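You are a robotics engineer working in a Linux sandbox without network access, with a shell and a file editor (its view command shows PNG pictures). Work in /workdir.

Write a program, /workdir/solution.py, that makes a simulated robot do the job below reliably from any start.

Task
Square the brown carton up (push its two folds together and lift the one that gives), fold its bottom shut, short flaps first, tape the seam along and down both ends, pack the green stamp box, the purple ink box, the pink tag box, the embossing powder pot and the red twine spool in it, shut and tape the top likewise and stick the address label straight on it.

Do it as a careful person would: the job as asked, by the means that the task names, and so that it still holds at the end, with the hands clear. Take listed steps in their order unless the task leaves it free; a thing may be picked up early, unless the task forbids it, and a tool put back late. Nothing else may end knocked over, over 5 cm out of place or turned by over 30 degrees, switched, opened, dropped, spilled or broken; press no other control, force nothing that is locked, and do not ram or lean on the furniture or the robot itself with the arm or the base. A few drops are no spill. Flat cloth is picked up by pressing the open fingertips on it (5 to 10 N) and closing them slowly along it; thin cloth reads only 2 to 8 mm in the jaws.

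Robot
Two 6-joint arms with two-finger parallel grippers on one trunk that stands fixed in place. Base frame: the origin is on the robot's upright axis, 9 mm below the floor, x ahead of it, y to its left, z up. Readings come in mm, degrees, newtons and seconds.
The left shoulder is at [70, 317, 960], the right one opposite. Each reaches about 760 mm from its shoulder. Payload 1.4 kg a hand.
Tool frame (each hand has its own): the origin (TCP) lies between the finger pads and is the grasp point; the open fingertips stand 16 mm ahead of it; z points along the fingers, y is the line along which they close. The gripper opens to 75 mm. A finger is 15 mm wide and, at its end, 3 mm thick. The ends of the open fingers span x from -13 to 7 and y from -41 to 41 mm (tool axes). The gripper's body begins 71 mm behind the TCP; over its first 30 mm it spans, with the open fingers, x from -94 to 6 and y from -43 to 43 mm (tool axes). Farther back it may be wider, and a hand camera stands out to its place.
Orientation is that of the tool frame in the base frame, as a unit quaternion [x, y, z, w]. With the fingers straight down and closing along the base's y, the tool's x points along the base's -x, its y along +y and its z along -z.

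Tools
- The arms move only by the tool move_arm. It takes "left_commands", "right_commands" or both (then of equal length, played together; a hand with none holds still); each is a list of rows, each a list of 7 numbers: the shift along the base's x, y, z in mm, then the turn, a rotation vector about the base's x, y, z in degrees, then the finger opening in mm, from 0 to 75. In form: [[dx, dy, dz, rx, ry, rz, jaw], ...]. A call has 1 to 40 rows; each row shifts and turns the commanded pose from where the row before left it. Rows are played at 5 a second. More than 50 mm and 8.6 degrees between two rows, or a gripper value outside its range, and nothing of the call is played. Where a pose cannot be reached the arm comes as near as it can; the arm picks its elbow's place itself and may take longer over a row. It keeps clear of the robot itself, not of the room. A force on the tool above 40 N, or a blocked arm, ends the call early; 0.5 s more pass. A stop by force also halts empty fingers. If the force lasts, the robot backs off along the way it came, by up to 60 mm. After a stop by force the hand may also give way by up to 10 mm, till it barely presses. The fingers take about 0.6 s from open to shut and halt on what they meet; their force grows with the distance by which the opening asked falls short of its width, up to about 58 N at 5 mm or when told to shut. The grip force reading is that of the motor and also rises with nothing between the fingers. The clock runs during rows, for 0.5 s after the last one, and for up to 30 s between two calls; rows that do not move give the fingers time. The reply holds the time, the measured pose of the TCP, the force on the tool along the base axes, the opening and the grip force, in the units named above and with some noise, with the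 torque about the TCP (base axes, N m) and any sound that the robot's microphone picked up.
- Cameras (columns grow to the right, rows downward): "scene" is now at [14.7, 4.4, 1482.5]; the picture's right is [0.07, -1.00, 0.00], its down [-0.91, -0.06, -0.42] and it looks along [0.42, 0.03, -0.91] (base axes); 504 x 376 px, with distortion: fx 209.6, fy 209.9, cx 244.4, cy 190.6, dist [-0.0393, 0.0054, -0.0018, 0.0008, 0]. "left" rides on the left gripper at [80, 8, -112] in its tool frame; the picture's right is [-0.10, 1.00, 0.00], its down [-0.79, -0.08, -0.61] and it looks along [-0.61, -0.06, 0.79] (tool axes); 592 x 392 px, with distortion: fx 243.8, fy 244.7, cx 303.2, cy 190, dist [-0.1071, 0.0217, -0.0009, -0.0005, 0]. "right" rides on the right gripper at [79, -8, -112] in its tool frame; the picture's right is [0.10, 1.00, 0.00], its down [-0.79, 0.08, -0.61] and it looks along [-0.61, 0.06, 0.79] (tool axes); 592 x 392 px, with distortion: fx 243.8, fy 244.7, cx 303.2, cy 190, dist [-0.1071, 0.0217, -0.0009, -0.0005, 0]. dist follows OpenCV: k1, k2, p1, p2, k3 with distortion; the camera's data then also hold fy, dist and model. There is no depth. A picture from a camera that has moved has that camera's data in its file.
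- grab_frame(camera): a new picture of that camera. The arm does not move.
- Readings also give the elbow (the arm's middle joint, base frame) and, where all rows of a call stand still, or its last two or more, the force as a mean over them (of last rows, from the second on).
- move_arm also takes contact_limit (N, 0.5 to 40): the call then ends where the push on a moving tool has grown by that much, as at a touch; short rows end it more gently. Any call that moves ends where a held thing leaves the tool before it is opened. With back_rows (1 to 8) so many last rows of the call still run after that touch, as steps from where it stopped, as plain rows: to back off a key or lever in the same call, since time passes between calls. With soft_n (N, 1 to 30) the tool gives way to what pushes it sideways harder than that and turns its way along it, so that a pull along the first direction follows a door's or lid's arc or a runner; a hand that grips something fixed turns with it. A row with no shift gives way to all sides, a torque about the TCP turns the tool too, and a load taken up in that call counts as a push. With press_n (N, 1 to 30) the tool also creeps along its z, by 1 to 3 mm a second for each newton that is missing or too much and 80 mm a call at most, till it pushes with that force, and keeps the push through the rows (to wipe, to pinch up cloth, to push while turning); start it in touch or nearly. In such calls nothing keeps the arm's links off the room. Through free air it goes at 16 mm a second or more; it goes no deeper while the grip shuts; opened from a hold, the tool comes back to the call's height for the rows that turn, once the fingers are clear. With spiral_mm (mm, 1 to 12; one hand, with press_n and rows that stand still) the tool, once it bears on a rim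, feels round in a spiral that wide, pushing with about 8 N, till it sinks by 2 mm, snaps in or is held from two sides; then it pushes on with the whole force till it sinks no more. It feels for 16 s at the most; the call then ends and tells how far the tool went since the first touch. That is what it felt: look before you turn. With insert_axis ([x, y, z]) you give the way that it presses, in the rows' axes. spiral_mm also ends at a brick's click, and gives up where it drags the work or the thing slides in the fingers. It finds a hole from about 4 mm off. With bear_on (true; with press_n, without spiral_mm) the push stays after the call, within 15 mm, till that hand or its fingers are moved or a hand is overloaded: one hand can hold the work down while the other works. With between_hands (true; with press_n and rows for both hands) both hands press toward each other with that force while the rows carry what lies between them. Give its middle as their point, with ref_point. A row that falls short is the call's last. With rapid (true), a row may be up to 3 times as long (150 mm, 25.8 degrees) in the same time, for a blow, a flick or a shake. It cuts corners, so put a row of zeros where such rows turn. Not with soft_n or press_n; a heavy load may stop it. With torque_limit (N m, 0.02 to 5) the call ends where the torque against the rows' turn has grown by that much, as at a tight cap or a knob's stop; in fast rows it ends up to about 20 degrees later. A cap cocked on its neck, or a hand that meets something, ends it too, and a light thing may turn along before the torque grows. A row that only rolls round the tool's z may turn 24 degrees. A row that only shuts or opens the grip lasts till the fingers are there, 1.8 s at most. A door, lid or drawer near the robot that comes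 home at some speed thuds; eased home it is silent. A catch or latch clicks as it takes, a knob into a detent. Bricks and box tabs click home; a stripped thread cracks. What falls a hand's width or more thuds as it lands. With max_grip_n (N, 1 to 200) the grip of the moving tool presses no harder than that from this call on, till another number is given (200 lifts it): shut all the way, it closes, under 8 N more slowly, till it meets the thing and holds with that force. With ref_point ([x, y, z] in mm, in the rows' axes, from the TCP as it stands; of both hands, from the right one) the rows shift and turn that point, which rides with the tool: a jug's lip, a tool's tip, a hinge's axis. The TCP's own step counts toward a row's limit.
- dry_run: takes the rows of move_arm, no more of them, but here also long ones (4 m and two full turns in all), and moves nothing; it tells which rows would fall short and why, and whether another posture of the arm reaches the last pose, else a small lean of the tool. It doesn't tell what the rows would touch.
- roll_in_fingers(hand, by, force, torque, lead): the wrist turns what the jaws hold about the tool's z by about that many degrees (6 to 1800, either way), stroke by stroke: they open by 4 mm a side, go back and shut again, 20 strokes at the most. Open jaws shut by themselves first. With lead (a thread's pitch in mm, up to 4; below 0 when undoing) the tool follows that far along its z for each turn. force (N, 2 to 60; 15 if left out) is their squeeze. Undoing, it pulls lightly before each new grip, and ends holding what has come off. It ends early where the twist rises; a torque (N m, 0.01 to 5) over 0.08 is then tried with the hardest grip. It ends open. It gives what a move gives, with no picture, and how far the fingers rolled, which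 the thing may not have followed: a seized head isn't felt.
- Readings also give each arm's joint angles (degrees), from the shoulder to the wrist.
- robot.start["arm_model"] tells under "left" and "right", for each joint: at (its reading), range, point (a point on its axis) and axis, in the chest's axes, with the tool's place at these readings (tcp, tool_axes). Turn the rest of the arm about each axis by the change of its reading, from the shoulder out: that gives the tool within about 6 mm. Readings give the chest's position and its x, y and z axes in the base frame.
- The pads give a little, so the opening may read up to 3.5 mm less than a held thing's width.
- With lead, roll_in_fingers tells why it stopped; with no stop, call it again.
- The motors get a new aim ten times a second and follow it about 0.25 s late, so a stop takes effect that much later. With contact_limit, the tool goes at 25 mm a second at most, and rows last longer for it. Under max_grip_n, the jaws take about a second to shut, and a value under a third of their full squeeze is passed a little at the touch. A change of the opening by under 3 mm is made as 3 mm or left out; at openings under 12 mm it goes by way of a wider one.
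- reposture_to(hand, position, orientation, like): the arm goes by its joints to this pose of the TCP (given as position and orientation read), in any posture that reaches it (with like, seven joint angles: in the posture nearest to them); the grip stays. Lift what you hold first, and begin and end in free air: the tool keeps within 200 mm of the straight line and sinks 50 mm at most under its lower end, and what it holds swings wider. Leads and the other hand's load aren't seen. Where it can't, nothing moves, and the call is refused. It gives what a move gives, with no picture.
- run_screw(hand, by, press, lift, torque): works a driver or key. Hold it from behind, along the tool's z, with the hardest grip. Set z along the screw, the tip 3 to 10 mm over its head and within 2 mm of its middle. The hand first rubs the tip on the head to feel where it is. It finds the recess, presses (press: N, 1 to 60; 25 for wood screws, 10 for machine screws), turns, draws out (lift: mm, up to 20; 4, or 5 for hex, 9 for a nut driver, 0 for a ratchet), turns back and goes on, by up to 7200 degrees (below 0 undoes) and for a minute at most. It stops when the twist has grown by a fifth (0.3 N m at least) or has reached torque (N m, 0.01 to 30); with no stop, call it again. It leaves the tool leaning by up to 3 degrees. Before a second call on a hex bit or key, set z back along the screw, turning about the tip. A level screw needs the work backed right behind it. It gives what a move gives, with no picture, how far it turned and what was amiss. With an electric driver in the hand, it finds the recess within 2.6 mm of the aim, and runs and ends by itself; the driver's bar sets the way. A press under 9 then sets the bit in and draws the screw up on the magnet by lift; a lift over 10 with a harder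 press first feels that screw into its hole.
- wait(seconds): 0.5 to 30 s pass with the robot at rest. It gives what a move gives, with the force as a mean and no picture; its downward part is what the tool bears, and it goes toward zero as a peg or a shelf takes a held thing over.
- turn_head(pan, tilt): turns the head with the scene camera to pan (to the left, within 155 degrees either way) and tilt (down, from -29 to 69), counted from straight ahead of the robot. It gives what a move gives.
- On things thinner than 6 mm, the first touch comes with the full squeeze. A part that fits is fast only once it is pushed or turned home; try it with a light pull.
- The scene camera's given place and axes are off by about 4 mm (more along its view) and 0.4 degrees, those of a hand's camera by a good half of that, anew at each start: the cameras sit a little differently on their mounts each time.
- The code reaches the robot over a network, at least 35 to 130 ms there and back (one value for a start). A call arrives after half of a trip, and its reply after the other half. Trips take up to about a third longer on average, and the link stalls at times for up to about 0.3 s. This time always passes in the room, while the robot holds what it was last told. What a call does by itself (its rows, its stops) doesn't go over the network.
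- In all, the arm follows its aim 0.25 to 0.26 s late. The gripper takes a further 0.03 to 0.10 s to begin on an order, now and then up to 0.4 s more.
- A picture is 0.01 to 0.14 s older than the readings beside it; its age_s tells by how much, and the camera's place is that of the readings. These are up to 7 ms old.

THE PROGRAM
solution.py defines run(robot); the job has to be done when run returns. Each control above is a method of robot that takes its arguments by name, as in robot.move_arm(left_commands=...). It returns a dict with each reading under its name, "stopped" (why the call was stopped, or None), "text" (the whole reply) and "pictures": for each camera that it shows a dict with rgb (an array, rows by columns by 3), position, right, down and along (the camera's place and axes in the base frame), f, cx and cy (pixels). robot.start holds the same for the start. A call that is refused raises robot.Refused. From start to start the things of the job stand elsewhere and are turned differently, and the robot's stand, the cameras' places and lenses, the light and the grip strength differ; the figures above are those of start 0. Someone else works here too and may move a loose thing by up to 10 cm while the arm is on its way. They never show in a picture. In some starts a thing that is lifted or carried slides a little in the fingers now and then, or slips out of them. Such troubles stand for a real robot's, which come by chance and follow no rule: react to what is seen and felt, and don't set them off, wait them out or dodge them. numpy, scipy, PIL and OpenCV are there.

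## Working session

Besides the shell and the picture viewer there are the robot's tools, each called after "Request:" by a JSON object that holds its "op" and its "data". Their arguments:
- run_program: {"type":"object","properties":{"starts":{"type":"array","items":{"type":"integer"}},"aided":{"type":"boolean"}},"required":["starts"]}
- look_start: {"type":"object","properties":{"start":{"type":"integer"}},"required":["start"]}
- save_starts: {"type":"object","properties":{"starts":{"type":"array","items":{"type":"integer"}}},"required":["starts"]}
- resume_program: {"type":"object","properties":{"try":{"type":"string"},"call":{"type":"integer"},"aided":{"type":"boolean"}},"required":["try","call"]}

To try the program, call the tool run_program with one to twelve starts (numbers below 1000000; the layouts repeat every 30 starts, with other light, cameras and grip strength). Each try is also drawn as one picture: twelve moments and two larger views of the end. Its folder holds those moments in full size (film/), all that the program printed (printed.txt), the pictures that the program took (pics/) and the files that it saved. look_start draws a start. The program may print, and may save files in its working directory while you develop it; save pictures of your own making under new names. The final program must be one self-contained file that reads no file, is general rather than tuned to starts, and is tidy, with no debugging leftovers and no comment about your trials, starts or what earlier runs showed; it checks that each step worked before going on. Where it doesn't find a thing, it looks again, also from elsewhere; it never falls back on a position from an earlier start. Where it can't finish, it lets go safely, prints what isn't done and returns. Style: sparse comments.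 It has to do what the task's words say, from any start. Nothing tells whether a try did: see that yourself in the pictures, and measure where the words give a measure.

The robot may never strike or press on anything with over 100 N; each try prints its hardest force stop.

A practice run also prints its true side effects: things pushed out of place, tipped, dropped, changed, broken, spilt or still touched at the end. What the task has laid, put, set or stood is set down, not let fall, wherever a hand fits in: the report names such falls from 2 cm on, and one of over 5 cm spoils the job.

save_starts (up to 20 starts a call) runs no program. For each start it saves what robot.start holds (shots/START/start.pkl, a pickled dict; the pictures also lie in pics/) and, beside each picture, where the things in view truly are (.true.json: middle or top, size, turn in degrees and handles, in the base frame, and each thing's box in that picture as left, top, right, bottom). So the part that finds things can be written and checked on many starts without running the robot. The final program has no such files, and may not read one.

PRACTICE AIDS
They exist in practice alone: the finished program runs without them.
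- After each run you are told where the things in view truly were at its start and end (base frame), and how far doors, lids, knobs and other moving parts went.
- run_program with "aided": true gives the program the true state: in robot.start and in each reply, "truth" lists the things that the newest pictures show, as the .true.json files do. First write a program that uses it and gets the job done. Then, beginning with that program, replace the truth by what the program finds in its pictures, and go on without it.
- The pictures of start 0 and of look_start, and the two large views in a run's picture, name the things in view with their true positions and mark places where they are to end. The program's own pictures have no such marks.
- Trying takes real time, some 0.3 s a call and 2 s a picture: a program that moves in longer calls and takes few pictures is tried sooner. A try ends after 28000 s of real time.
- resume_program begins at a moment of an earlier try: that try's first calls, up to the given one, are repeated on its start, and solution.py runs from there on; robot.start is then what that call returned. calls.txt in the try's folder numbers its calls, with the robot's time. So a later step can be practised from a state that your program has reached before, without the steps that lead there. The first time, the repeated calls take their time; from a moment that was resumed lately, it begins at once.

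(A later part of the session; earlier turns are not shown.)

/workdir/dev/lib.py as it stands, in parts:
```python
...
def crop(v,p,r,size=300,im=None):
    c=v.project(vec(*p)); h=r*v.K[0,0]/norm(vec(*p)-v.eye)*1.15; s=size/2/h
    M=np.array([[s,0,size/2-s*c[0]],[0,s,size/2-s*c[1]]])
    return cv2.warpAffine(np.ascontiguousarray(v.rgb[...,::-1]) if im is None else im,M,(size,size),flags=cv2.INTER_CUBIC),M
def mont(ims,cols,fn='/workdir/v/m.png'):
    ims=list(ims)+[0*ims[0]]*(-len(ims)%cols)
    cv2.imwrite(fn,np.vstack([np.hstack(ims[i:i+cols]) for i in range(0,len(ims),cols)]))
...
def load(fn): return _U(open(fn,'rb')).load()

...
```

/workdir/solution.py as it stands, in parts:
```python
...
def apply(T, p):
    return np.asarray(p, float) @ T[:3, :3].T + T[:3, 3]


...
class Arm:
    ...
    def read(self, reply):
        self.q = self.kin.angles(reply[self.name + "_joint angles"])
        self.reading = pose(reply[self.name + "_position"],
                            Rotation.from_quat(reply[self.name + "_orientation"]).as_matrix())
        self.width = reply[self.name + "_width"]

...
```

```bash
cd /workdir && awk '$1>=494 && $1<=535' runs/112_start286/log.txt | grep -v heard | sed 's/right hand out of reach, approached as far as the arm can/SHORT/' | cut -c1-250 | awk '!/SHORT/ || ++n<=2 || n==7'; grep -l "as far as the arm can" runs/1*/log.txt | tr '\n' ' '; grep -n "    def " src/i_tape.py | tr '\n' ' '; dev/chk.py 112 v/m.png 286 288 289
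```

```text
494 t951   fit carton ok 0.57 [476.6 -56.6 735.6 24.1 0.9 89 88.6 89 88.3] d [-14.8 -3.8 2.1 -5.1] BT=89 FT=89
495 t951   gauge 0.54 [-0.2 -0.2 -0.3 0.4 -0.2 0.5]
498 t960   wall (-58, 30, 7) [-67.7 -18.9 3.9] [76.4 -4.7 -41.3] rip, snap
499 t961   wall (-58, 30, 0) [-81.4 -7.5 -2.5] [107.9 1 -29.1] rip, snaprip
500 t962   !! {'SHORT': "row 2 (row 2: the arm would meet the robot's body; short by 6.0 mm and 1.0 degrees)"}
501 t962   fit carton ok 0.60 [440.5 -74.2 736.1 26.4 0.7 89 88 89 87.8] d [-36.1 -17.6 0.5 2.3] BT=89 FT=90
502 t962   gauge 0.56 [1.1 -0.1 -2.4 -0.3 1.1 -0.5]
503 t964   !! {'SHORT': "row 1 (row 1: the arm would meet the robot's body; short by 16.0 mm and 3.0 degrees)"}
505 t966   wall (-58, 30, 7) [-54.5 2.2 4.1] [145.5 -4.3 -27.6] rip
506 t967   wall (-58, 30, 0) [-57.4 -1.5 6.5] [138.4 -3.2 -24.9] rip
508 t968   fit carton ok 0.60 [440.4 -74.7 735.9 26.4 0.8 89 87.5 89 87.3] d [-0.1 -0.5 -0.2 0 ] BT=89 FT=90
509 t968   gauge 0.56 [2.7 -0.3 -4.3 -0.2 -0 0.7]
512 t971   !! {'SHORT': 'row 1 (row 1: joint 5 at its end (1 is at the shoulder); short by 12.0 mm and 3.0 degrees)'}
512 t971   wall (-58, 30, 7) [-67.1 -1.3 7.9] [128.2 -4.5 -22.5] 
513 t972   wall (-58, 30, 0) [-67.5 -1 7.7] [126.8 -5.6 -21.1] 
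516 t975   wall (-58, 56, 0) [-68.7 -1 8.3] [123.7 -5 -19.6] 
518 t982   miss right 8.64 2.84
520 t982   fit carton ok 0.72 [440.9 -73.6 733.1 26.1 0.5 89 76.5 89 82.7] d [0.5 1.1 -2.8 -0.4] BT=89 FB=89 FT=90
521 t982   taped [1] [23.3 16.9 13 13.4 19.6 29.1 41.1]
521 t982   taped [1] [67.6 65.3 63.5 62.9 62.8 61 60.3 58.4 57.6 57.3 55.9 55.8 54.5 55.2 54.4]
521 t982   taped [1] [23.3 16.9 13 13.4 19.6 29.1 41.1]
521 t982   taped [1] [68.5 66.4 56.5 51 ]
521 t982   laying 0 [288.6 -401 764.7] [0 0 -2.1] 0
522 t986   miss right 7.06 2.86
524 t986   gauge 0.70 [0.1 1.1 5.4 -0 -0.1 -2.1]
531 t998   miss left 5.63 0.14
531 t998   miss right 12.28 3.53
532 t998   fit carton ok 0.69 [440.1 -73.7 735.1 25.8 1.2 89 77.7 89 83.6] d [-0.8 -0.1 2.1 -0.2] BB=89 BT=89 FB=89 FT=90
535 t1006   clamp [-0.9 81.2 7.8] [4.9 -81.5 -1.9]
runs/106_start228/log.txt runs/112_start286/log.txt 39:    def along(self): 45:    def awkwardness(self, poses, jaw, wanted=6): 50:    def near_home(self, steps): 56:    def choose_home(self): 64:    def plan_laying(self, grasp, width): 76:    def choose_grip(self): 95:    def lift_gun(self): 96:        def hover(): 117:    def put_gun(self): 119:        def plan(): 143:    def take_gun(self): 153:    def gun_sits(self): 157:    def check_gun(self, *cameras): 162:    def return_gun(self): 171:    def roller(self, F, along, up, pitch, force=NO_FORCE): 174:    def tack(self, F, start): 188:    def tape_top(self, first): 190:        def hover(): 220:    def tape_end(self): 222:        def press(*stages): 248:    def tape(self): 262:    def tape_strip(self, first): 283:    def turn_over(self): 287:    def lay_down(self): 292:    def set_upright(self): 
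```

View /workdir/v/m.png

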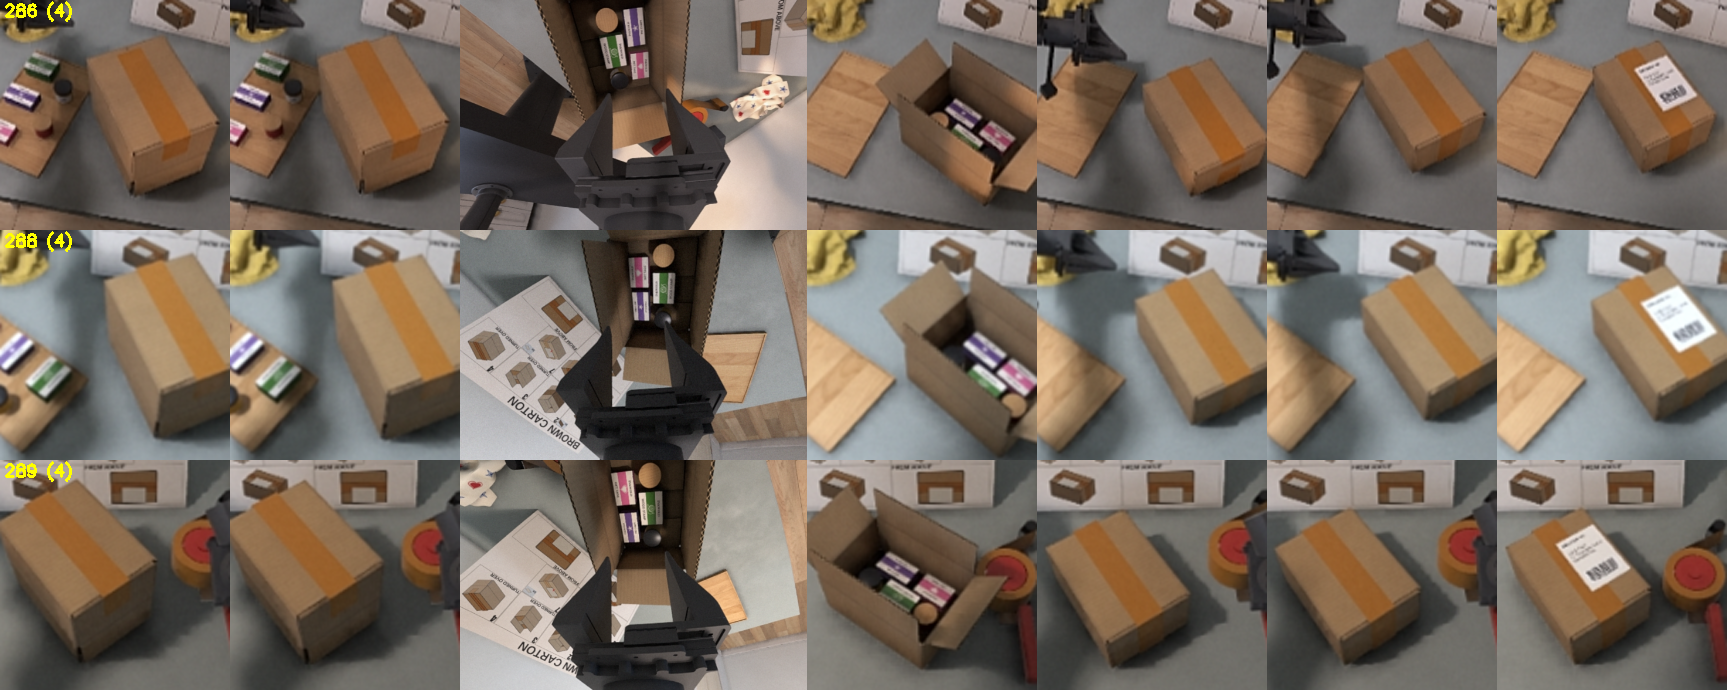

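```bash
cd /workdir && cp solution.py old/final_113.py; python3 - <<'E'
exec(open('/workdir/dev/lib.py').read())
ims=[]
for f in [f for f in sorted(glob.glob('/workdir/runs/112_start286/f5??_carton.pkl')) if f[-14:-11] in ('520','532')]:
    th,before,vs,_,kw=load(f); p=apply(th.frame,(-106,0,60))
    for v in vs[:2]: ims.append(crop(v,p,110,330)[0])
mont(ims,4,'/workdir/v/m2.png')
E
grep -nE "log\(|snap\(|open\(|pickle|truth" solution.py | head
```

```text
705:        self.log = np.log(cv2.GaussianBlur(np.float32(rgb), (0, 0), 0.7) + 4)
```

View /workdir/v/m2.png

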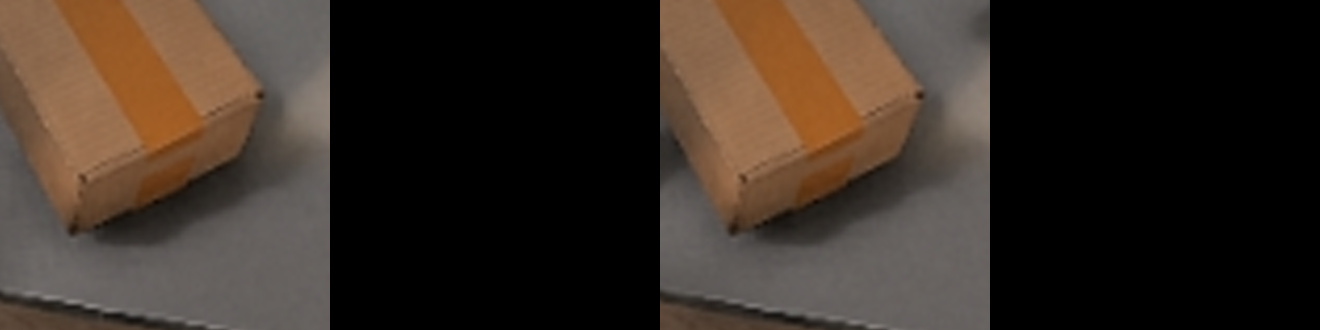

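Request:
{"op": "run_program", "data": {"starts": [290,291,292,293,294,310,314,315,316,317,318,319]}}

```text
start 290: the program ran to its end; ended at 1169 s after 591 calls; force stops 0; side effects: none; picture: runs/113_start290/film.png
truly, at the start (base frame, mm): brown carton middle [415.0, 203.0, 741.0], turned -60.0 degrees; green stamp box middle [517.0, 477.0, 760.0], turned -91.0 degrees; brown carton inside top [376.0, 180.0, 817.0], turned -60.0 degrees; purple ink box middle [429.0, 478.0, 758.0], turned -91.0 degrees; pink tag box middle [339.0, 479.0, 756.0], turned -91.0 degrees; embossing powder pot middle [475.0, 396.0, 764.0], turned -91.0 degrees; red twine spool middle [380.0, 397.0, 765.0], turned -91.0 degrees; address label middle [474.0, -327.0, 814.0], turned -70.0 degrees; brown carton back bottom flap middle [414.0, 28.0, 750.0], turned to 0.0 degrees (shut 90.0, open 0.0); brown carton front bottom flap middle [338.0, 158.0, 741.0], turned to 0.0 degrees (shut 90.0, open 0.0); order goods board middle [425.0, 442.0, 744.0], turned -91.0 degrees; brown carton left bottom flap middle [326.0, 186.0, 747.0], turned to 0.0 degrees (shut 90.0, open 0.0); brown carton left wall middle [399.0, 229.0, 747.0], turned to 2.0 degrees (shut 90.0, open 0.0); brown carton back wall middle [491.0, 73.0, 750.0], turned to 178.0 degrees (shut 90.0, open 0.0); brown carton left top flap middle [473.0, 272.0, 747.0], turned to 0.0 degrees (shut 90.0, open 0.0); brown carton front top flap middle [491.0, 248.0, 741.0], turned to 0.0 degrees (shut 90.0, open 0.0)
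truly, at the end (base frame, mm): brown carton middle [503.0, -2.0, 791.0], turned -146.0 degrees; address label middle [476.0, 36.0, 844.0], turned -55.0 degrees
truly, parts that move: brown carton back bottom flap turns from 90 (shut) to 0 (open) degrees: 0 at the start, -1.5 to 90.5 on the way, 89.9 at the end; brown carton front bottom flap turns from 90 (shut) to 0 (open) degrees: 0 at the start, -1.5 to 90.3 on the way, 90 at the end; brown carton left bottom flap turns from 90 (shut) to 0 (open) degrees: 0 at the start, 0 to 98.4 on the way, 89.7 at the end; brown carton left wall turns from 90 (shut) to 0 (open) degrees: 2 at the start, 2 to 108.5 on the way, 89.8 at the end; brown carton back wall turns from 90 (shut) to 0 (open) degrees: 178 at the start, 45 to 178 on the way, 90.2 at the end; brown carton left top flap turns from 90 (shut) to 0 (open) degrees: 0 at the start, -94 to 96.4 on the way, 89.8 at the end; brown carton front top flap turns from 90 (shut) to 0 (open) degrees: 0 at the start, -1.2 to 90.3 on the way, 90.1 at the end; brown carton back top flap turns from 90 (shut) to 0 (open) degrees: 0 at the start, -1.2 to 90.7 on the way, 90.1 at the end
The carton is packed, taped and labelled.

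start 291: the program ran to its end; ended at 1256 s after 682 calls; force stops 0; side effects: none; picture: runs/113_start291/film.png
truly, at the start (base frame, mm): brown carton middle [409.0, -39.0, 747.0], turned -98.0 degrees; green stamp box middle [493.0, 349.0, 766.0], turned -43.0 degrees; brown carton inside top [365.0, -33.0, 824.0], turned -98.0 degrees; purple ink box middle [433.0, 285.0, 764.0], turned -43.0 degrees; pink tag box middle [371.0, 220.0, 762.0], turned -43.0 degrees; embossing powder pot middle [524.0, 263.0, 770.0], turned -43.0 degrees; red twine spool middle [459.0, 193.0, 771.0], turned -43.0 degrees; brown carton front bottom flap middle [321.0, -27.0, 747.0], turned to 0.0 degrees (shut 90.0, open 0.0); brown carton back bottom flap middle [301.0, -176.0, 756.0], turned to 0.0 degrees (shut 90.0, open 0.0); brown carton left bottom flap middle [329.0, 2.0, 754.0], turned to 0.0 degrees (shut 90.0, open 0.0); brown carton back wall middle [389.0, -188.0, 756.0], turned to 178.0 degrees (shut 90.0, open 0.0); brown carton left wall middle [413.0, -9.0, 754.0], turned to 2.0 degrees (shut 90.0, open 0.0); brown carton front top flap middle [497.0, -51.0, 747.0], turned to 0.0 degrees (shut 90.0, open 0.0); brown carton back top flap middle [477.0, -200.0, 756.0], turned to 0.0 degrees (shut 90.0, open 0.0); brown carton left top flap middle [498.0, -21.0, 754.0], turned to 0.0 degrees (shut 90.0, open 0.0); red tape gun middle [392.0, -358.0, 774.0], turned -20.0 degrees
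truly, at the end (base frame, mm): brown carton middle [537.0, -101.0, 798.0], turned -150.0 degrees; address label middle [512.0, -62.0, 851.0], turned -61.0 degrees
truly, parts that move: brown carton front bottom flap turns from 90 (shut) to 0 (open) degrees: 0 at the start, -1.3 to 90.3 on the way, 89.9 at the end; brown carton back bottom flap turns from 90 (shut) to 0 (open) degrees: 0 at the start, -1.5 to 90.5 on the way, 89.9 at the end; brown carton left bottom flap turns from 90 (shut) to 0 (open) degrees: 0 at the start, 0 to 100.4 on the way, 89.7 at the end; brown carton back wall turns from 90 (shut) to 0 (open) degrees: 178 at the start, 45 to 178 on the way, 90.2 at the end; brown carton left wall turns from 90 (shut) to 0 (open) degrees: 2 at the start, 2 to 108.8 on the way, 89.8 at the end; brown carton front top flap turns from 90 (shut) to 0 (open) degrees: 0 at the start, 0 to 90 on the way, 89.8 at the end; brown carton back top flap turns from 90 (shut) to 0 (open) degrees: 0 at the start, -1.2 to 90.7 on the way, 89.7 at the end; brown carton left top flap turns from 90 (shut) to 0 (open) degrees: 0 at the start, -92.9 to 96.8 on the way, 89.7 at the end
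The carton is packed, taped and labelled.

start 292: the program ran to its end; ended at 1195 s after 653 calls; force stops 0; side effects: none; picture: runs/113_start292/film.png
truly, at the start (base frame, mm): brown carton middle [427.0, 162.0, 745.0], turned -1.0 degrees; green stamp box middle [511.0, 445.0, 765.0], turned -84.0 degrees; brown carton inside top [426.0, 117.0, 822.0], turned -1.0 degrees; purple ink box middle [423.0, 436.0, 763.0], turned -84.0 degrees; pink tag box middle [334.0, 427.0, 761.0], turned -84.0 degrees; embossing powder pot middle [477.0, 360.0, 769.0], turned -84.0 degrees; red twine spool middle [383.0, 350.0, 770.0], turned -84.0 degrees; address label middle [491.0, -367.0, 819.0], turned -91.0 degrees; brown carton left bottom flap middle [396.0, 78.0, 752.0], turned to 0.0 degrees (shut 90.0, open 0.0); brown carton front bottom flap middle [426.0, 73.0, 745.0], turned to 0.0 degrees (shut 90.0, open 0.0); brown carton left wall middle [397.0, 162.0, 752.0], turned to 2.0 degrees (shut 90.0, open 0.0); brown carton left top flap middle [398.0, 247.0, 752.0], turned to 0.0 degrees (shut 90.0, open 0.0); brown carton front top flap middle [428.0, 251.0, 745.0], turned to 0.0 degrees (shut 90.0, open 0.0); brown carton back bottom flap middle [576.0, 71.0, 754.0], turned to 0.0 degrees (shut 90.0, open 0.0); red tape gun middle [515.0, -185.0, 773.0], turned 6.0 degrees; order goods board middle [423.0, 400.0, 749.0], turned -84.0 degrees
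truly, at the end (base frame, mm): brown carton middle [503.0, -46.0, 796.0], turned -147.0 degrees; address label middle [478.0, -9.0, 849.0], turned -57.0 degrees
truly, parts that move: brown carton left bottom flap turns from 90 (shut) to 0 (open) degrees: 0 at the start, 0 to 97.8 on the way, 89.7 at the end; brown carton front bottom flap turns from 90 (shut) to 0 (open) degrees: 0 at the start, 0 to 90.3 on the way, 90 at the end; brown carton left wall turns from 90 (shut) to 0 (open) degrees: 2 at the start, 2 to 110.1 on the way, 89.8 at the end; brown carton left top flap turns from 90 (shut) to 0 (open) degrees: 0 at the start, -93.9 to 97.4 on the way, 89.8 at the end; brown carton front top flap turns from 90 (shut) to 0 (open) degrees: 0 at the start, 0 to 90.3 on the way, 90.1 at the end; brown carton back bottom flap turns from 90 (shut) to 0 (open) degrees: 0 at the start, 0 to 90.5 on the way, 90 at the end; brown carton back wall turns from 90 (shut) to 0 (open) degrees: 178 at the start, 45 to 178 on the way, 90.2 at the end; brown carton back top flap turns from 90 (shut) to 0 (open) degrees: 0 at the start, -1.4 to 90.7 on the way, 90.1 at the end
The carton is packed, taped and labelled.

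start 293: the program ran to its end; ended at 1171 s after 625 calls; force stops 0; side effects: none; picture: runs/113_start293/film.png
truly, at the start (base frame, mm): brown carton middle [413.0, 216.0, 736.0], turned -67.0 degrees; green stamp box middle [441.0, 412.0, 756.0], turned -172.0 degrees; brown carton inside top [373.0, 198.0, 813.0], turned -67.0 degrees; purple ink box middle [429.0, 499.0, 754.0], turned -172.0 degrees; pink tag box middle [417.0, 589.0, 752.0], turned -172.0 degrees; embossing powder pot middle [354.0, 443.0, 760.0], turned -172.0 degrees; red twine spool middle [341.0, 537.0, 761.0], turned -172.0 degrees; address label middle [570.0, -276.0, 810.0], turned -61.0 degrees; brown carton back bottom flap middle [391.0, 43.0, 745.0], turned to 0.0 degrees (shut 90.0, open 0.0); brown carton front bottom flap middle [332.0, 181.0, 736.0], turned to 0.0 degrees (shut 90.0, open 0.0); brown carton left bottom flap middle [324.0, 210.0, 743.0], turned to 0.0 degrees (shut 90.0, open 0.0); brown carton back wall middle [473.0, 78.0, 745.0], turned to 178.0 degrees (shut 90.0, open 0.0); order goods board middle [393.0, 499.0, 740.0], turned -172.0 degrees; red tape gun middle [481.0, -89.0, 764.0], turned 5.0 degrees; brown carton left wall middle [402.0, 243.0, 743.0], turned to 2.0 degrees (shut 90.0, open 0.0); brown carton back top flap middle [554.0, 113.0, 745.0], turned to 0.0 degrees (shut 90.0, open 0.0)
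truly, at the end (base frame, mm): brown carton middle [482.0, 57.0, 787.0], turned -144.0 degrees; address label middle [458.0, 96.0, 840.0], turned -53.0 degrees; brown carton right top flap middle [381.0, 78.0, 834.0], turned to 89.8 degrees (shut 90.0, open 0.0); brown carton back top flap middle [413.0, 150.0, 838.0], turned to 90.1 degrees (shut 90.0, open 0.0)
truly, parts that move: brown carton back bottom flap turns from 90 (shut) to 0 (open) degrees: 0 at the start, -2.4 to 90.5 on the way, 89.9 at the end; brown carton front bottom flap turns from 90 (shut) to 0 (open) degrees: 0 at the start, -3.4 to 90.3 on the way, 89.9 at the end; brown carton left bottom flap turns from 90 (shut) to 0 (open) degrees: 0 at the start, 0 to 99.4 on the way, 89.7 at the end; brown carton back wall turns from 90 (shut) to 0 (open) degrees: 178 at the start, 45 to 178 on the way, 90.2 at the end; brown carton left wall turns from 90 (shut) to 0 (open) degrees: 2 at the start, 2 to 105.8 on the way, 89.8 at the end; brown carton back top flap turns from 90 (shut) to 0 (open) degrees: 0 at the start, -1.5 to 90.7 on the way, 90.1 at the end; brown carton left top flap turns from 90 (shut) to 0 (open) degrees: 0 at the start, -96.2 to 96 on the way, 89.8 at the end; brown carton front top flap turns from 90 (shut) to 0 (open) degrees: 0 at the start, -0.8 to 90.3 on the way, 90.1 at the end
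The carton is packed, taped and labelled.

start 294: the program ran to its end; ended at 1117 s after 601 calls; force stops 0; side effects: none; picture: runs/113_start294/film.png
truly, at the start (base frame, mm): green stamp box middle [395.0, 324.0, 757.0], turned 125.0 degrees; brown carton inside top [488.0, 153.0, 815.0], turned -82.0 degrees; purple ink box middle [467.0, 375.0, 755.0], turned 125.0 degrees; pink tag box middle [540.0, 428.0, 753.0], turned 125.0 degrees; embossing powder pot middle [382.0, 415.0, 761.0], turned 125.0 degrees; red twine spool middle [459.0, 471.0, 762.0], turned 125.0 degrees; address label middle [668.0, -333.0, 812.0], turned -83.0 degrees; brown carton back bottom flap middle [464.0, -2.0, 747.0], turned to 0.0 degrees (shut 90.0, open 0.0); brown carton right bottom flap middle [472.0, -31.0, 741.0], turned to -0.0 degrees (shut 90.0, open 0.0); brown carton front bottom flap middle [444.0, 147.0, 738.0], turned to 0.0 degrees (shut 90.0, open 0.0); brown carton left bottom flap middle [443.0, 177.0, 745.0], turned to 0.0 degrees (shut 90.0, open 0.0); brown carton back wall middle [552.0, 10.0, 747.0], turned to 178.0 degrees (shut 90.0, open 0.0); brown carton left wall middle [528.0, 189.0, 745.0], turned to 2.0 degrees (shut 90.0, open 0.0); order goods board middle [449.0, 407.0, 741.0], turned 125.0 degrees; brown carton back top flap middle [640.0, 23.0, 747.0], turned to 0.0 degrees (shut 90.0, open 0.0); red tape gun middle [606.0, -149.0, 765.0], turned 4.0 degrees
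truly, at the end (base frame, mm): brown carton middle [527.0, -26.0, 789.0], turned -144.0 degrees; address label middle [494.0, 7.0, 842.0], turned -53.0 degrees
truly, parts that move: brown carton back bottom flap turns from 90 (shut) to 0 (open) degrees: 0 at the start, -0.1 to 90.5 on the way, 89.9 at the end; brown carton right bottom flap turns from 90 (shut) to 0 (open) degrees: -0 at the start, -0 to 98.1 on the way, 89.7 at the end; brown carton front bottom flap turns from 90 (shut) to 0 (open) degrees: 0 at the start, -0.6 to 90.3 on the way, 90 at the end; brown carton left bottom flap turns from 90 (shut) to 0 (open) degrees: 0 at the start, 0 to 97.6 on the way, 89.7 at the end; brown carton back wall turns from 90 (shut) to 0 (open) degrees: 178 at the start, 45 to 178 on the way, 90.2 at the end; brown carton left wall turns from 90 (shut) to 0 (open) degrees: 2 at the start, 2 to 111.5 on the way, 89.8 at the end; brown carton back top flap turns from 90 (shut) to 0 (open) degrees: 0 at the start, -1.5 to 90.8 on the way, 90 at the end; brown carton left top flap turns from 90 (shut) to 0 (open) degrees: 0 at the start, -97.3 to 97.6 on the way, 89.8 at the end
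The carton is packed, taped and labelled.

start 310: the program ran to its end; ended at 1239 s after 666 calls; force stops 0; side effects: none; picture: runs/113_start310/film.png
truly, at the start (base frame, mm): brown carton middle [480.0, 193.0, 735.0], turned -84.0 degrees; green stamp box middle [481.0, 388.0, 754.0], turned 139.0 degrees; brown carton inside top [435.0, 189.0, 811.0], turned -84.0 degrees; purple ink box middle [538.0, 455.0, 752.0], turned 139.0 degrees; pink tag box middle [597.0, 523.0, 750.0], turned 139.0 degrees; embossing powder pot middle [446.0, 474.0, 758.0], turned 139.0 degrees; red twine spool middle [508.0, 545.0, 759.0], turned 139.0 degrees; address label middle [510.0, -332.0, 808.0], turned -94.0 degrees; brown carton back bottom flap middle [406.0, 36.0, 744.0], turned to 0.0 degrees (shut 90.0, open 0.0); order goods board middle [514.0, 481.0, 738.0], turned 139.0 degrees; brown carton front bottom flap middle [391.0, 185.0, 735.0], turned to 0.0 degrees (shut 90.0, open 0.0); brown carton left bottom flap middle [392.0, 215.0, 741.0], turned to 0.0 degrees (shut 90.0, open 0.0); brown carton back wall middle [494.0, 44.0, 744.0], turned to 178.0 degrees (shut 90.0, open 0.0); brown carton left wall middle [477.0, 223.0, 741.0], turned to 2.0 degrees (shut 90.0, open 0.0); red tape gun middle [470.0, -142.0, 762.0], turned -10.0 degrees; brown carton left top flap middle [561.0, 232.0, 741.0], turned to 0.0 degrees (shut 90.0, open 0.0)
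truly, at the end (base frame, mm): brown carton middle [500.0, 4.0, 786.0], turned -146.0 degrees; address label middle [474.0, 40.0, 839.0], turned -56.0 degrees
truly, parts that move: brown carton back bottom flap turns from 90 (shut) to 0 (open) degrees: 0 at the start, -1.5 to 90.5 on the way, 89.7 at the end; brown carton front bottom flap turns from 90 (shut) to 0 (open) degrees: 0 at the start, -1.3 to 90.3 on the way, 89.9 at the end; brown carton left bottom flap turns from 90 (shut) to 0 (open) degrees: 0 at the start, 0 to 97.5 on the way, 89.7 at the end; brown carton back wall turns from 90 (shut) to 0 (open) degrees: 178 at the start, 45 to 178 on the way, 90.3 at the end; brown carton left wall turns from 90 (shut) to 0 (open) degrees: 2 at the start, 2 to 107.6 on the way, 89.7 at the end; brown carton left top flap turns from 90 (shut) to 0 (open) degrees: 0 at the start, -95.7 to 94.8 on the way, 89.8 at the end; brown carton front top flap turns from 90 (shut) to 0 (open) degrees: 0 at the start, 0 to 90.3 on the way, 90.1 at the end; brown carton right bottom flap turns from 90 (shut) to 0 (open) degrees: -0 at the start, -0 to 98.9 on the way, 89.7 at the end
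The carton is packed, taped and labelled.

start 314: the program ran to its end; ended at 1257 s after 648 calls; force stops 0; side effects: none; picture: runs/113_start314/film.png
truly, at the start (base frame, mm): brown carton middle [430.0, 125.0, 737.0], turned -66.0 degrees; green stamp box middle [523.0, 412.0, 756.0], turned -81.0 degrees; brown carton inside top [389.0, 107.0, 814.0], turned -66.0 degrees; purple ink box middle [436.0, 398.0, 754.0], turned -81.0 degrees; pink tag box middle [347.0, 384.0, 752.0], turned -81.0 degrees; embossing powder pot middle [494.0, 324.0, 760.0], turned -81.0 degrees; red twine spool middle [400.0, 309.0, 761.0], turned -81.0 degrees; address label middle [448.0, -401.0, 810.0], turned -80.0 degrees; brown carton front bottom flap middle [349.0, 90.0, 737.0], turned to 0.0 degrees (shut 90.0, open 0.0); brown carton back bottom flap middle [409.0, -48.0, 746.0], turned to 0.0 degrees (shut 90.0, open 0.0); brown carton left bottom flap middle [340.0, 119.0, 744.0], turned to 0.0 degrees (shut 90.0, open 0.0); brown carton left wall middle [418.0, 153.0, 744.0], turned to 2.0 degrees (shut 90.0, open 0.0); brown carton back wall middle [490.0, -12.0, 746.0], turned to 178.0 degrees (shut 90.0, open 0.0); red tape gun middle [446.0, -212.0, 764.0], turned 9.0 degrees; brown carton left top flap middle [496.0, 187.0, 744.0], turned to 0.0 degrees (shut 90.0, open 0.0); brown carton front top flap middle [511.0, 161.0, 737.0], turned to 0.0 degrees (shut 90.0, open 0.0)
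truly, at the end (base frame, mm): brown carton middle [505.0, -50.0, 788.0], turned -147.0 degrees; address label middle [484.0, -9.0, 841.0], turned -56.0 degrees
truly, parts that move: brown carton front bottom flap turns from 90 (shut) to 0 (open) degrees: 0 at the start, -1.4 to 90.3 on the way, 89.7 at the end; brown carton back bottom flap turns from 90 (shut) to 0 (open) degrees: 0 at the start, -1.5 to 90.5 on the way, 89.7 at the end; brown carton left bottom flap turns from 90 (shut) to 0 (open) degrees: 0 at the start, 0 to 98.3 on the way, 89.7 at the end; brown carton left wall turns from 90 (shut) to 0 (open) degrees: 2 at the start, 2 to 109.6 on the way, 89.6 at the end; brown carton back wall turns from 90 (shut) to 0 (open) degrees: 178 at the start, 45 to 178 on the way, 90.4 at the end; brown carton left top flap turns from 90 (shut) to 0 (open) degrees: 0 at the start, -93.8 to 96.3 on the way, 89.8 at the end; brown carton front top flap turns from 90 (shut) to 0 (open) degrees: 0 at the start, -1 to 90.3 on the way, 90.1 at the end; brown carton right bottom flap turns from 90 (shut) to 0 (open) degrees: -0 at the start, -0 to 98.6 on the way, 89.7 at the end
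The carton is packed, taped and labelled.

start 315: the program ran to its end; ended at 1082 s after 583 calls; force stops 0; side effects: none; picture: runs/113_start315/film.png
truly, at the start (base frame, mm): brown carton middle [489.0, 58.0, 734.0], turned -95.0 degrees; green stamp box middle [514.0, 416.0, 753.0], turned -1.0 degrees; brown carton inside top [444.0, 62.0, 810.0], turned -95.0 degrees; purple ink box middle [512.0, 328.0, 751.0], turned -1.0 degrees; pink tag box middle [511.0, 238.0, 749.0], turned -1.0 degrees; embossing powder pot middle [595.0, 373.0, 757.0], turned -1.0 degrees; red twine spool middle [594.0, 278.0, 758.0], turned -1.0 degrees; address label middle [493.0, -458.0, 807.0], turned -85.0 degrees; brown carton back bottom flap middle [386.0, -83.0, 743.0], turned to 0.0 degrees (shut 90.0, open 0.0); brown carton front bottom flap middle [400.0, 66.0, 734.0], turned to 0.0 degrees (shut 90.0, open 0.0); brown carton left bottom flap middle [407.0, 96.0, 740.0], turned to 0.0 degrees (shut 90.0, open 0.0); brown carton back wall middle [474.0, -92.0, 743.0], turned to 178.0 degrees (shut 90.0, open 0.0); brown carton left wall middle [492.0, 88.0, 740.0], turned to 2.0 degrees (shut 90.0, open 0.0); brown carton back top flap middle [563.0, -100.0, 743.0], turned to 0.0 degrees (shut 90.0, open 0.0); red tape gun middle [500.0, -259.0, 761.0], turned -10.0 degrees; brown carton front top flap middle [577.0, 49.0, 734.0], turned to 0.0 degrees (shut 90.0, open 0.0)
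truly, at the end (base frame, mm): brown carton middle [507.0, -67.0, 785.0], turned -149.0 degrees; address label middle [481.0, -29.0, 838.0], turned -59.0 degrees
truly, parts that move: brown carton back bottom flap turns from 90 (shut) to 0 (open) degrees: 0 at the start, -1.5 to 90.6 on the way, 89.9 at the end; brown carton front bottom flap turns from 90 (shut) to 0 (open) degrees: 0 at the start, -1.5 to 90.3 on the way, 89.9 at the end; brown carton left bottom flap turns from 90 (shut) to 0 (open) degrees: 0 at the start, 0 to 99.4 on the way, 89.7 at the end; brown carton back wall turns from 90 (shut) to 0 (open) degrees: 178 at the start, 45 to 178 on the way, 90.3 at the end; brown carton left wall turns from 90 (shut) to 0 (open) degrees: 2 at the start, 2 to 109.1 on the way, 89.7 at the end; brown carton back top flap turns from 90 (shut) to 0 (open) degrees: 0 at the start, -1.2 to 90.8 on the way, 89.4 at the end; brown carton front top flap turns from 90 (shut) to 0 (open) degrees: 0 at the start, -0.1 to 90.3 on the way, 89.9 at the end; brown carton left top flap turns from 90 (shut) to 0 (open) degrees: 0 at the start, -93.9 to 98.2 on the way, 89.7 at the end
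The carton is packed, taped and labelled.

start 316: the program ran to its end; ended at 1240 s after 660 calls; force stops 1, the hardest at 40 N; side effects: none; picture: runs/113_start316/film.png
truly, at the start (base frame, mm): brown carton middle [480.0, -71.0, 740.0], turned -105.0 degrees; green stamp box middle [617.0, 190.0, 759.0], turned -114.0 degrees; brown carton inside top [437.0, -59.0, 816.0], turned -105.0 degrees; purple ink box middle [536.0, 226.0, 757.0], turned -114.0 degrees; pink tag box middle [454.0, 262.0, 755.0], turned -114.0 degrees; embossing powder pot middle [545.0, 132.0, 763.0], turned -114.0 degrees; red twine spool middle [458.0, 170.0, 764.0], turned -114.0 degrees; address label middle [364.0, -576.0, 813.0], turned -117.0 degrees; brown carton back bottom flap middle [357.0, -193.0, 749.0], turned to 0.0 degrees (shut 90.0, open 0.0); brown carton front bottom flap middle [394.0, -48.0, 740.0], turned to 0.0 degrees (shut 90.0, open 0.0); brown carton back wall middle [442.0, -216.0, 749.0], turned to 178.0 degrees (shut 90.0, open 0.0); brown carton left bottom flap middle [406.0, -20.0, 746.0], turned to 0.0 degrees (shut 90.0, open 0.0); brown carton left wall middle [488.0, -42.0, 746.0], turned to 2.0 degrees (shut 90.0, open 0.0); brown carton back top flap middle [528.0, -238.0, 749.0], turned to 0.0 degrees (shut 90.0, open 0.0); red tape gun middle [388.0, -388.0, 767.0], turned -3.0 degrees; brown carton front top flap middle [566.0, -93.0, 740.0], turned to 0.0 degrees (shut 90.0, open 0.0)
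truly, at the end (base frame, mm): brown carton middle [545.0, -125.0, 791.0], turned -149.0 degrees; address label middle [524.0, -88.0, 843.0], turned -58.0 degrees; brown carton right top flap middle [446.0, -95.0, 837.0], turned to 89.7 degrees (shut 90.0, open 0.0)
truly, parts that move: brown carton back bottom flap turns from 90 (shut) to 0 (open) degrees: 0 at the start, -1.6 to 90.6 on the way, 89.9 at the end; brown carton front bottom flap turns from 90 (shut) to 0 (open) degrees: 0 at the start, -1.4 to 90.3 on the way, 89.9 at the end; brown carton back wall turns from 90 (shut) to 0 (open) degrees: 178 at the start, 45 to 178 on the way, 90.3 at the end; brown carton left bottom flap turns from 90 (shut) to 0 (open) degrees: 0 at the start, 0 to 100.8 on the way, 89.7 at the end; brown carton left wall turns from 90 (shut) to 0 (open) degrees: 2 at the start, 2 to 112 on the way, 89.7 at the end; brown carton back top flap turns from 90 (shut) to 0 (open) degrees: 0 at the start, -0.7 to 90.6 on the way, 89.7 at the end; brown carton front top flap turns from 90 (shut) to 0 (open) degrees: 0 at the start, -0.5 to 90.3 on the way, 89.9 at the end; brown carton left top flap turns from 90 (shut) to 0 (open) degrees: 0 at the start, -93.8 to 95.3 on the way, 89.7 at the end
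The carton is packed, taped and labelled.

start 317: the program ran to its end; ended at 1292 s after 671 calls; force stops 0; side effects: none; picture: runs/113_start317/film.png
truly, at the start (base frame, mm): brown carton middle [348.0, 182.0, 737.0], turned -102.0 degrees; green stamp box middle [250.0, 568.0, 757.0], turned 8.0 degrees; brown carton inside top [305.0, 191.0, 814.0], turned -102.0 degrees; purple ink box middle [263.0, 481.0, 755.0], turned 8.0 degrees; pink tag box middle [276.0, 392.0, 753.0], turned 8.0 degrees; embossing powder pot middle [337.0, 538.0, 761.0], turned 8.0 degrees; red twine spool middle [351.0, 444.0, 762.0], turned 8.0 degrees; address label middle [467.0, -315.0, 811.0], turned -102.0 degrees; brown carton back bottom flap middle [231.0, 53.0, 747.0], turned to 0.0 degrees (shut 90.0, open 0.0); brown carton back wall middle [318.0, 35.0, 747.0], turned to 178.0 degrees (shut 90.0, open 0.0); brown carton back top flap middle [405.0, 17.0, 747.0], turned to 0.0 degrees (shut 90.0, open 0.0); order goods board middle [299.0, 482.0, 741.0], turned 8.0 degrees; brown carton front bottom flap middle [261.0, 200.0, 737.0], turned to 0.0 degrees (shut 90.0, open 0.0); brown carton left bottom flap middle [271.0, 228.0, 744.0], turned to 0.0 degrees (shut 90.0, open 0.0); brown carton left wall middle [354.0, 211.0, 744.0], turned to 2.0 degrees (shut 90.0, open 0.0); brown carton front top flap middle [435.0, 164.0, 737.0], turned to 0.0 degrees (shut 90.0, open 0.0)
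truly, at the end (base frame, mm): brown carton middle [489.0, 18.0, 788.0], turned -141.0 degrees; address label middle [462.0, 50.0, 841.0], turned -51.0 degrees; brown carton back top flap middle [417.0, 108.0, 839.0], turned to 89.7 degrees (shut 90.0, open 0.0); brown carton right top flap middle [388.0, 35.0, 835.0], turned to 89.7 degrees (shut 90.0, open 0.0)
truly, parts that move: brown carton back bottom flap turns from 90 (shut) to 0 (open) degrees: 0 at the start, -1.5 to 90.4 on the way, 89.9 at the end; brown carton back wall turns from 90 (shut) to 0 (open) degrees: 178 at the start, 45 to 178 on the way, 90.2 at the end; brown carton back top flap turns from 90 (shut) to 0 (open) degrees: 0 at the start, -1.2 to 90.5 on the way, 89.7 at the end; brown carton front bottom flap turns from 90 (shut) to 0 (open) degrees: 0 at the start, -0.9 to 90.3 on the way, 89.9 at the end; brown carton left bottom flap turns from 90 (shut) to 0 (open) degrees: 0 at the start, 0 to 97.7 on the way, 89.7 at the end; brown carton left wall turns from 90 (shut) to 0 (open) degrees: 2 at the start, 2 to 135 on the way, 89.8 at the end; brown carton front top flap turns from 90 (shut) to 0 (open) degrees: 0 at the start, -0.3 to 90.3 on the way, 89.8 at the end; brown carton left top flap turns from 90 (shut) to 0 (open) degrees: 0 at the start, -95.5 to 93 on the way, 89.7 at the end
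The carton is packed, taped and labelled.

start 318: the program ran to its end; ended at 1189 s after 630 calls; force stops 0; side effects: none; picture: runs/113_start318/film.png
truly, at the start (base frame, mm): brown carton middle [370.0, -49.0, 748.0], turned -95.0 degrees; green stamp box middle [428.0, 138.0, 768.0], turned 142.0 degrees; brown carton inside top [326.0, -45.0, 825.0], turned -95.0 degrees; purple ink box middle [482.0, 207.0, 766.0], turned 142.0 degrees; pink tag box middle [537.0, 279.0, 764.0], turned 142.0 degrees; embossing powder pot middle [389.0, 221.0, 772.0], turned 142.0 degrees; red twine spool middle [447.0, 296.0, 773.0], turned 142.0 degrees; address label middle [316.0, -568.0, 822.0], turned -100.0 degrees; red tape gun middle [314.0, -400.0, 776.0], turned -11.0 degrees; brown carton back top flap middle [447.0, -205.0, 758.0], turned to 0.0 degrees (shut 90.0, open 0.0); brown carton back wall middle [358.0, -198.0, 758.0], turned to 178.0 degrees (shut 90.0, open 0.0); brown carton back bottom flap middle [270.0, -191.0, 758.0], turned to 0.0 degrees (shut 90.0, open 0.0); brown carton front top flap middle [459.0, -56.0, 748.0], turned to 0.0 degrees (shut 90.0, open 0.0); label feeder middle [341.0, -573.0, 784.0], turned -100.0 degrees; brown carton left top flap middle [457.0, -25.0, 755.0], turned to 0.0 degrees (shut 90.0, open 0.0); brown carton left wall middle [372.0, -19.0, 755.0], turned to 2.0 degrees (shut 90.0, open 0.0)
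truly, at the end (base frame, mm): brown carton middle [537.0, -121.0, 800.0], turned -149.0 degrees; address label middle [509.0, -84.0, 853.0], turned -60.0 degrees; brown carton right top flap middle [438.0, -90.0, 846.0], turned to 89.8 degrees (shut 90.0, open 0.0)
truly, parts that move: brown carton back top flap turns from 90 (shut) to 0 (open) degrees: 0 at the start, -1.3 to 90.8 on the way, 89.3 at the end; brown carton back wall turns from 90 (shut) to 0 (open) degrees: 178 at the start, 45 to 178 on the way, 90.3 at the end; brown carton back bottom flap turns from 90 (shut) to 0 (open) degrees: 0 at the start, -2.5 to 90.5 on the way, 89.8 at the end; brown carton front top flap turns from 90 (shut) to 0 (open) degrees: 0 at the start, -1.6 to 90.3 on the way, 90.1 at the end; brown carton left top flap turns from 90 (shut) to 0 (open) degrees: 0 at the start, -93.8 to 97.9 on the way, 89.8 at the end; brown carton left wall turns from 90 (shut) to 0 (open) degrees: 2 at the start, 2 to 135 on the way, 89.7 at the end; brown carton front bottom flap turns from 90 (shut) to 0 (open) degrees: 0 at the start, -2.9 to 90.3 on the way, 89.8 at the end; brown carton left bottom flap turns from 90 (shut) to 0 (open) degrees: 0 at the start, 0 to 101.9 on the way, 89.7 at the end
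The carton is packed, taped and labelled.

start 319: the program ran to its end; ended at 1147 s after 608 calls; force stops 1, the hardest at 57 N; side effects: none; picture: runs/113_start319/film.png
truly, at the start (base frame, mm): brown carton middle [368.0, 172.0, 733.0], turned -106.0 degrees; green stamp box middle [423.0, 560.0, 752.0], turned -3.0 degrees; brown carton inside top [325.0, 184.0, 809.0], turned -106.0 degrees; purple ink box middle [418.0, 472.0, 750.0], turned -3.0 degrees; pink tag box middle [414.0, 382.0, 748.0], turned -3.0 degrees; embossing powder pot middle [502.0, 514.0, 756.0], turned -3.0 degrees; red twine spool middle [498.0, 419.0, 757.0], turned -3.0 degrees; address label middle [396.0, -319.0, 806.0], turned -107.0 degrees; brown carton back bottom flap middle [242.0, 52.0, 742.0], turned to 0.0 degrees (shut 90.0, open 0.0); brown carton back wall middle [328.0, 28.0, 742.0], turned to 178.0 degrees (shut 90.0, open 0.0); brown carton back top flap middle [413.0, 4.0, 742.0], turned to 0.0 degrees (shut 90.0, open 0.0); order goods board middle [454.0, 466.0, 736.0], turned -3.0 degrees; brown carton front bottom flap middle [283.0, 196.0, 733.0], turned to 0.0 degrees (shut 90.0, open 0.0); brown carton left bottom flap middle [295.0, 224.0, 739.0], turned to 0.0 degrees (shut 90.0, open 0.0); brown carton left wall middle [376.0, 201.0, 739.0], turned to 2.0 degrees (shut 90.0, open 0.0); brown carton front top flap middle [454.0, 148.0, 733.0], turned to 0.0 degrees (shut 90.0, open 0.0)
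truly, at the end (base frame, mm): brown carton middle [503.0, 18.0, 783.0], turned -144.0 degrees; address label middle [478.0, 50.0, 836.0], turned -54.0 degrees
truly, parts that move: brown carton back bottom flap turns from 90 (shut) to 0 (open) degrees: 0 at the start, -1.7 to 90.5 on the way, 89.9 at the end; brown carton back wall turns from 90 (shut) to 0 (open) degrees: 178 at the start, 45 to 178 on the way, 90.2 at the end; brown carton back top flap turns from 90 (shut) to 0 (open) degrees: 0 at the start, -1.2 to 90.8 on the way, 89.5 at the end; brown carton front bottom flap turns from 90 (shut) to 0 (open) degrees: 0 at the start, -1.3 to 90.3 on the way, 89.9 at the end; brown carton left bottom flap turns from 90 (shut) to 0 (open) degrees: 0 at the start, 0 to 99.3 on the way, 89.7 at the end; brown carton left wall turns from 90 (shut) to 0 (open) degrees: 2 at the start, 2 to 109.4 on the way, 89.8 at the end; brown carton front top flap turns from 90 (shut) to 0 (open) degrees: 0 at the start, -0.8 to 90.3 on the way, 89.9 at the end; brown carton left top flap turns from 90 (shut) to 0 (open) degrees: 0 at the start, -96.5 to 96.6 on the way, 89.7 at the end
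The carton is packed, taped and labelled.
```

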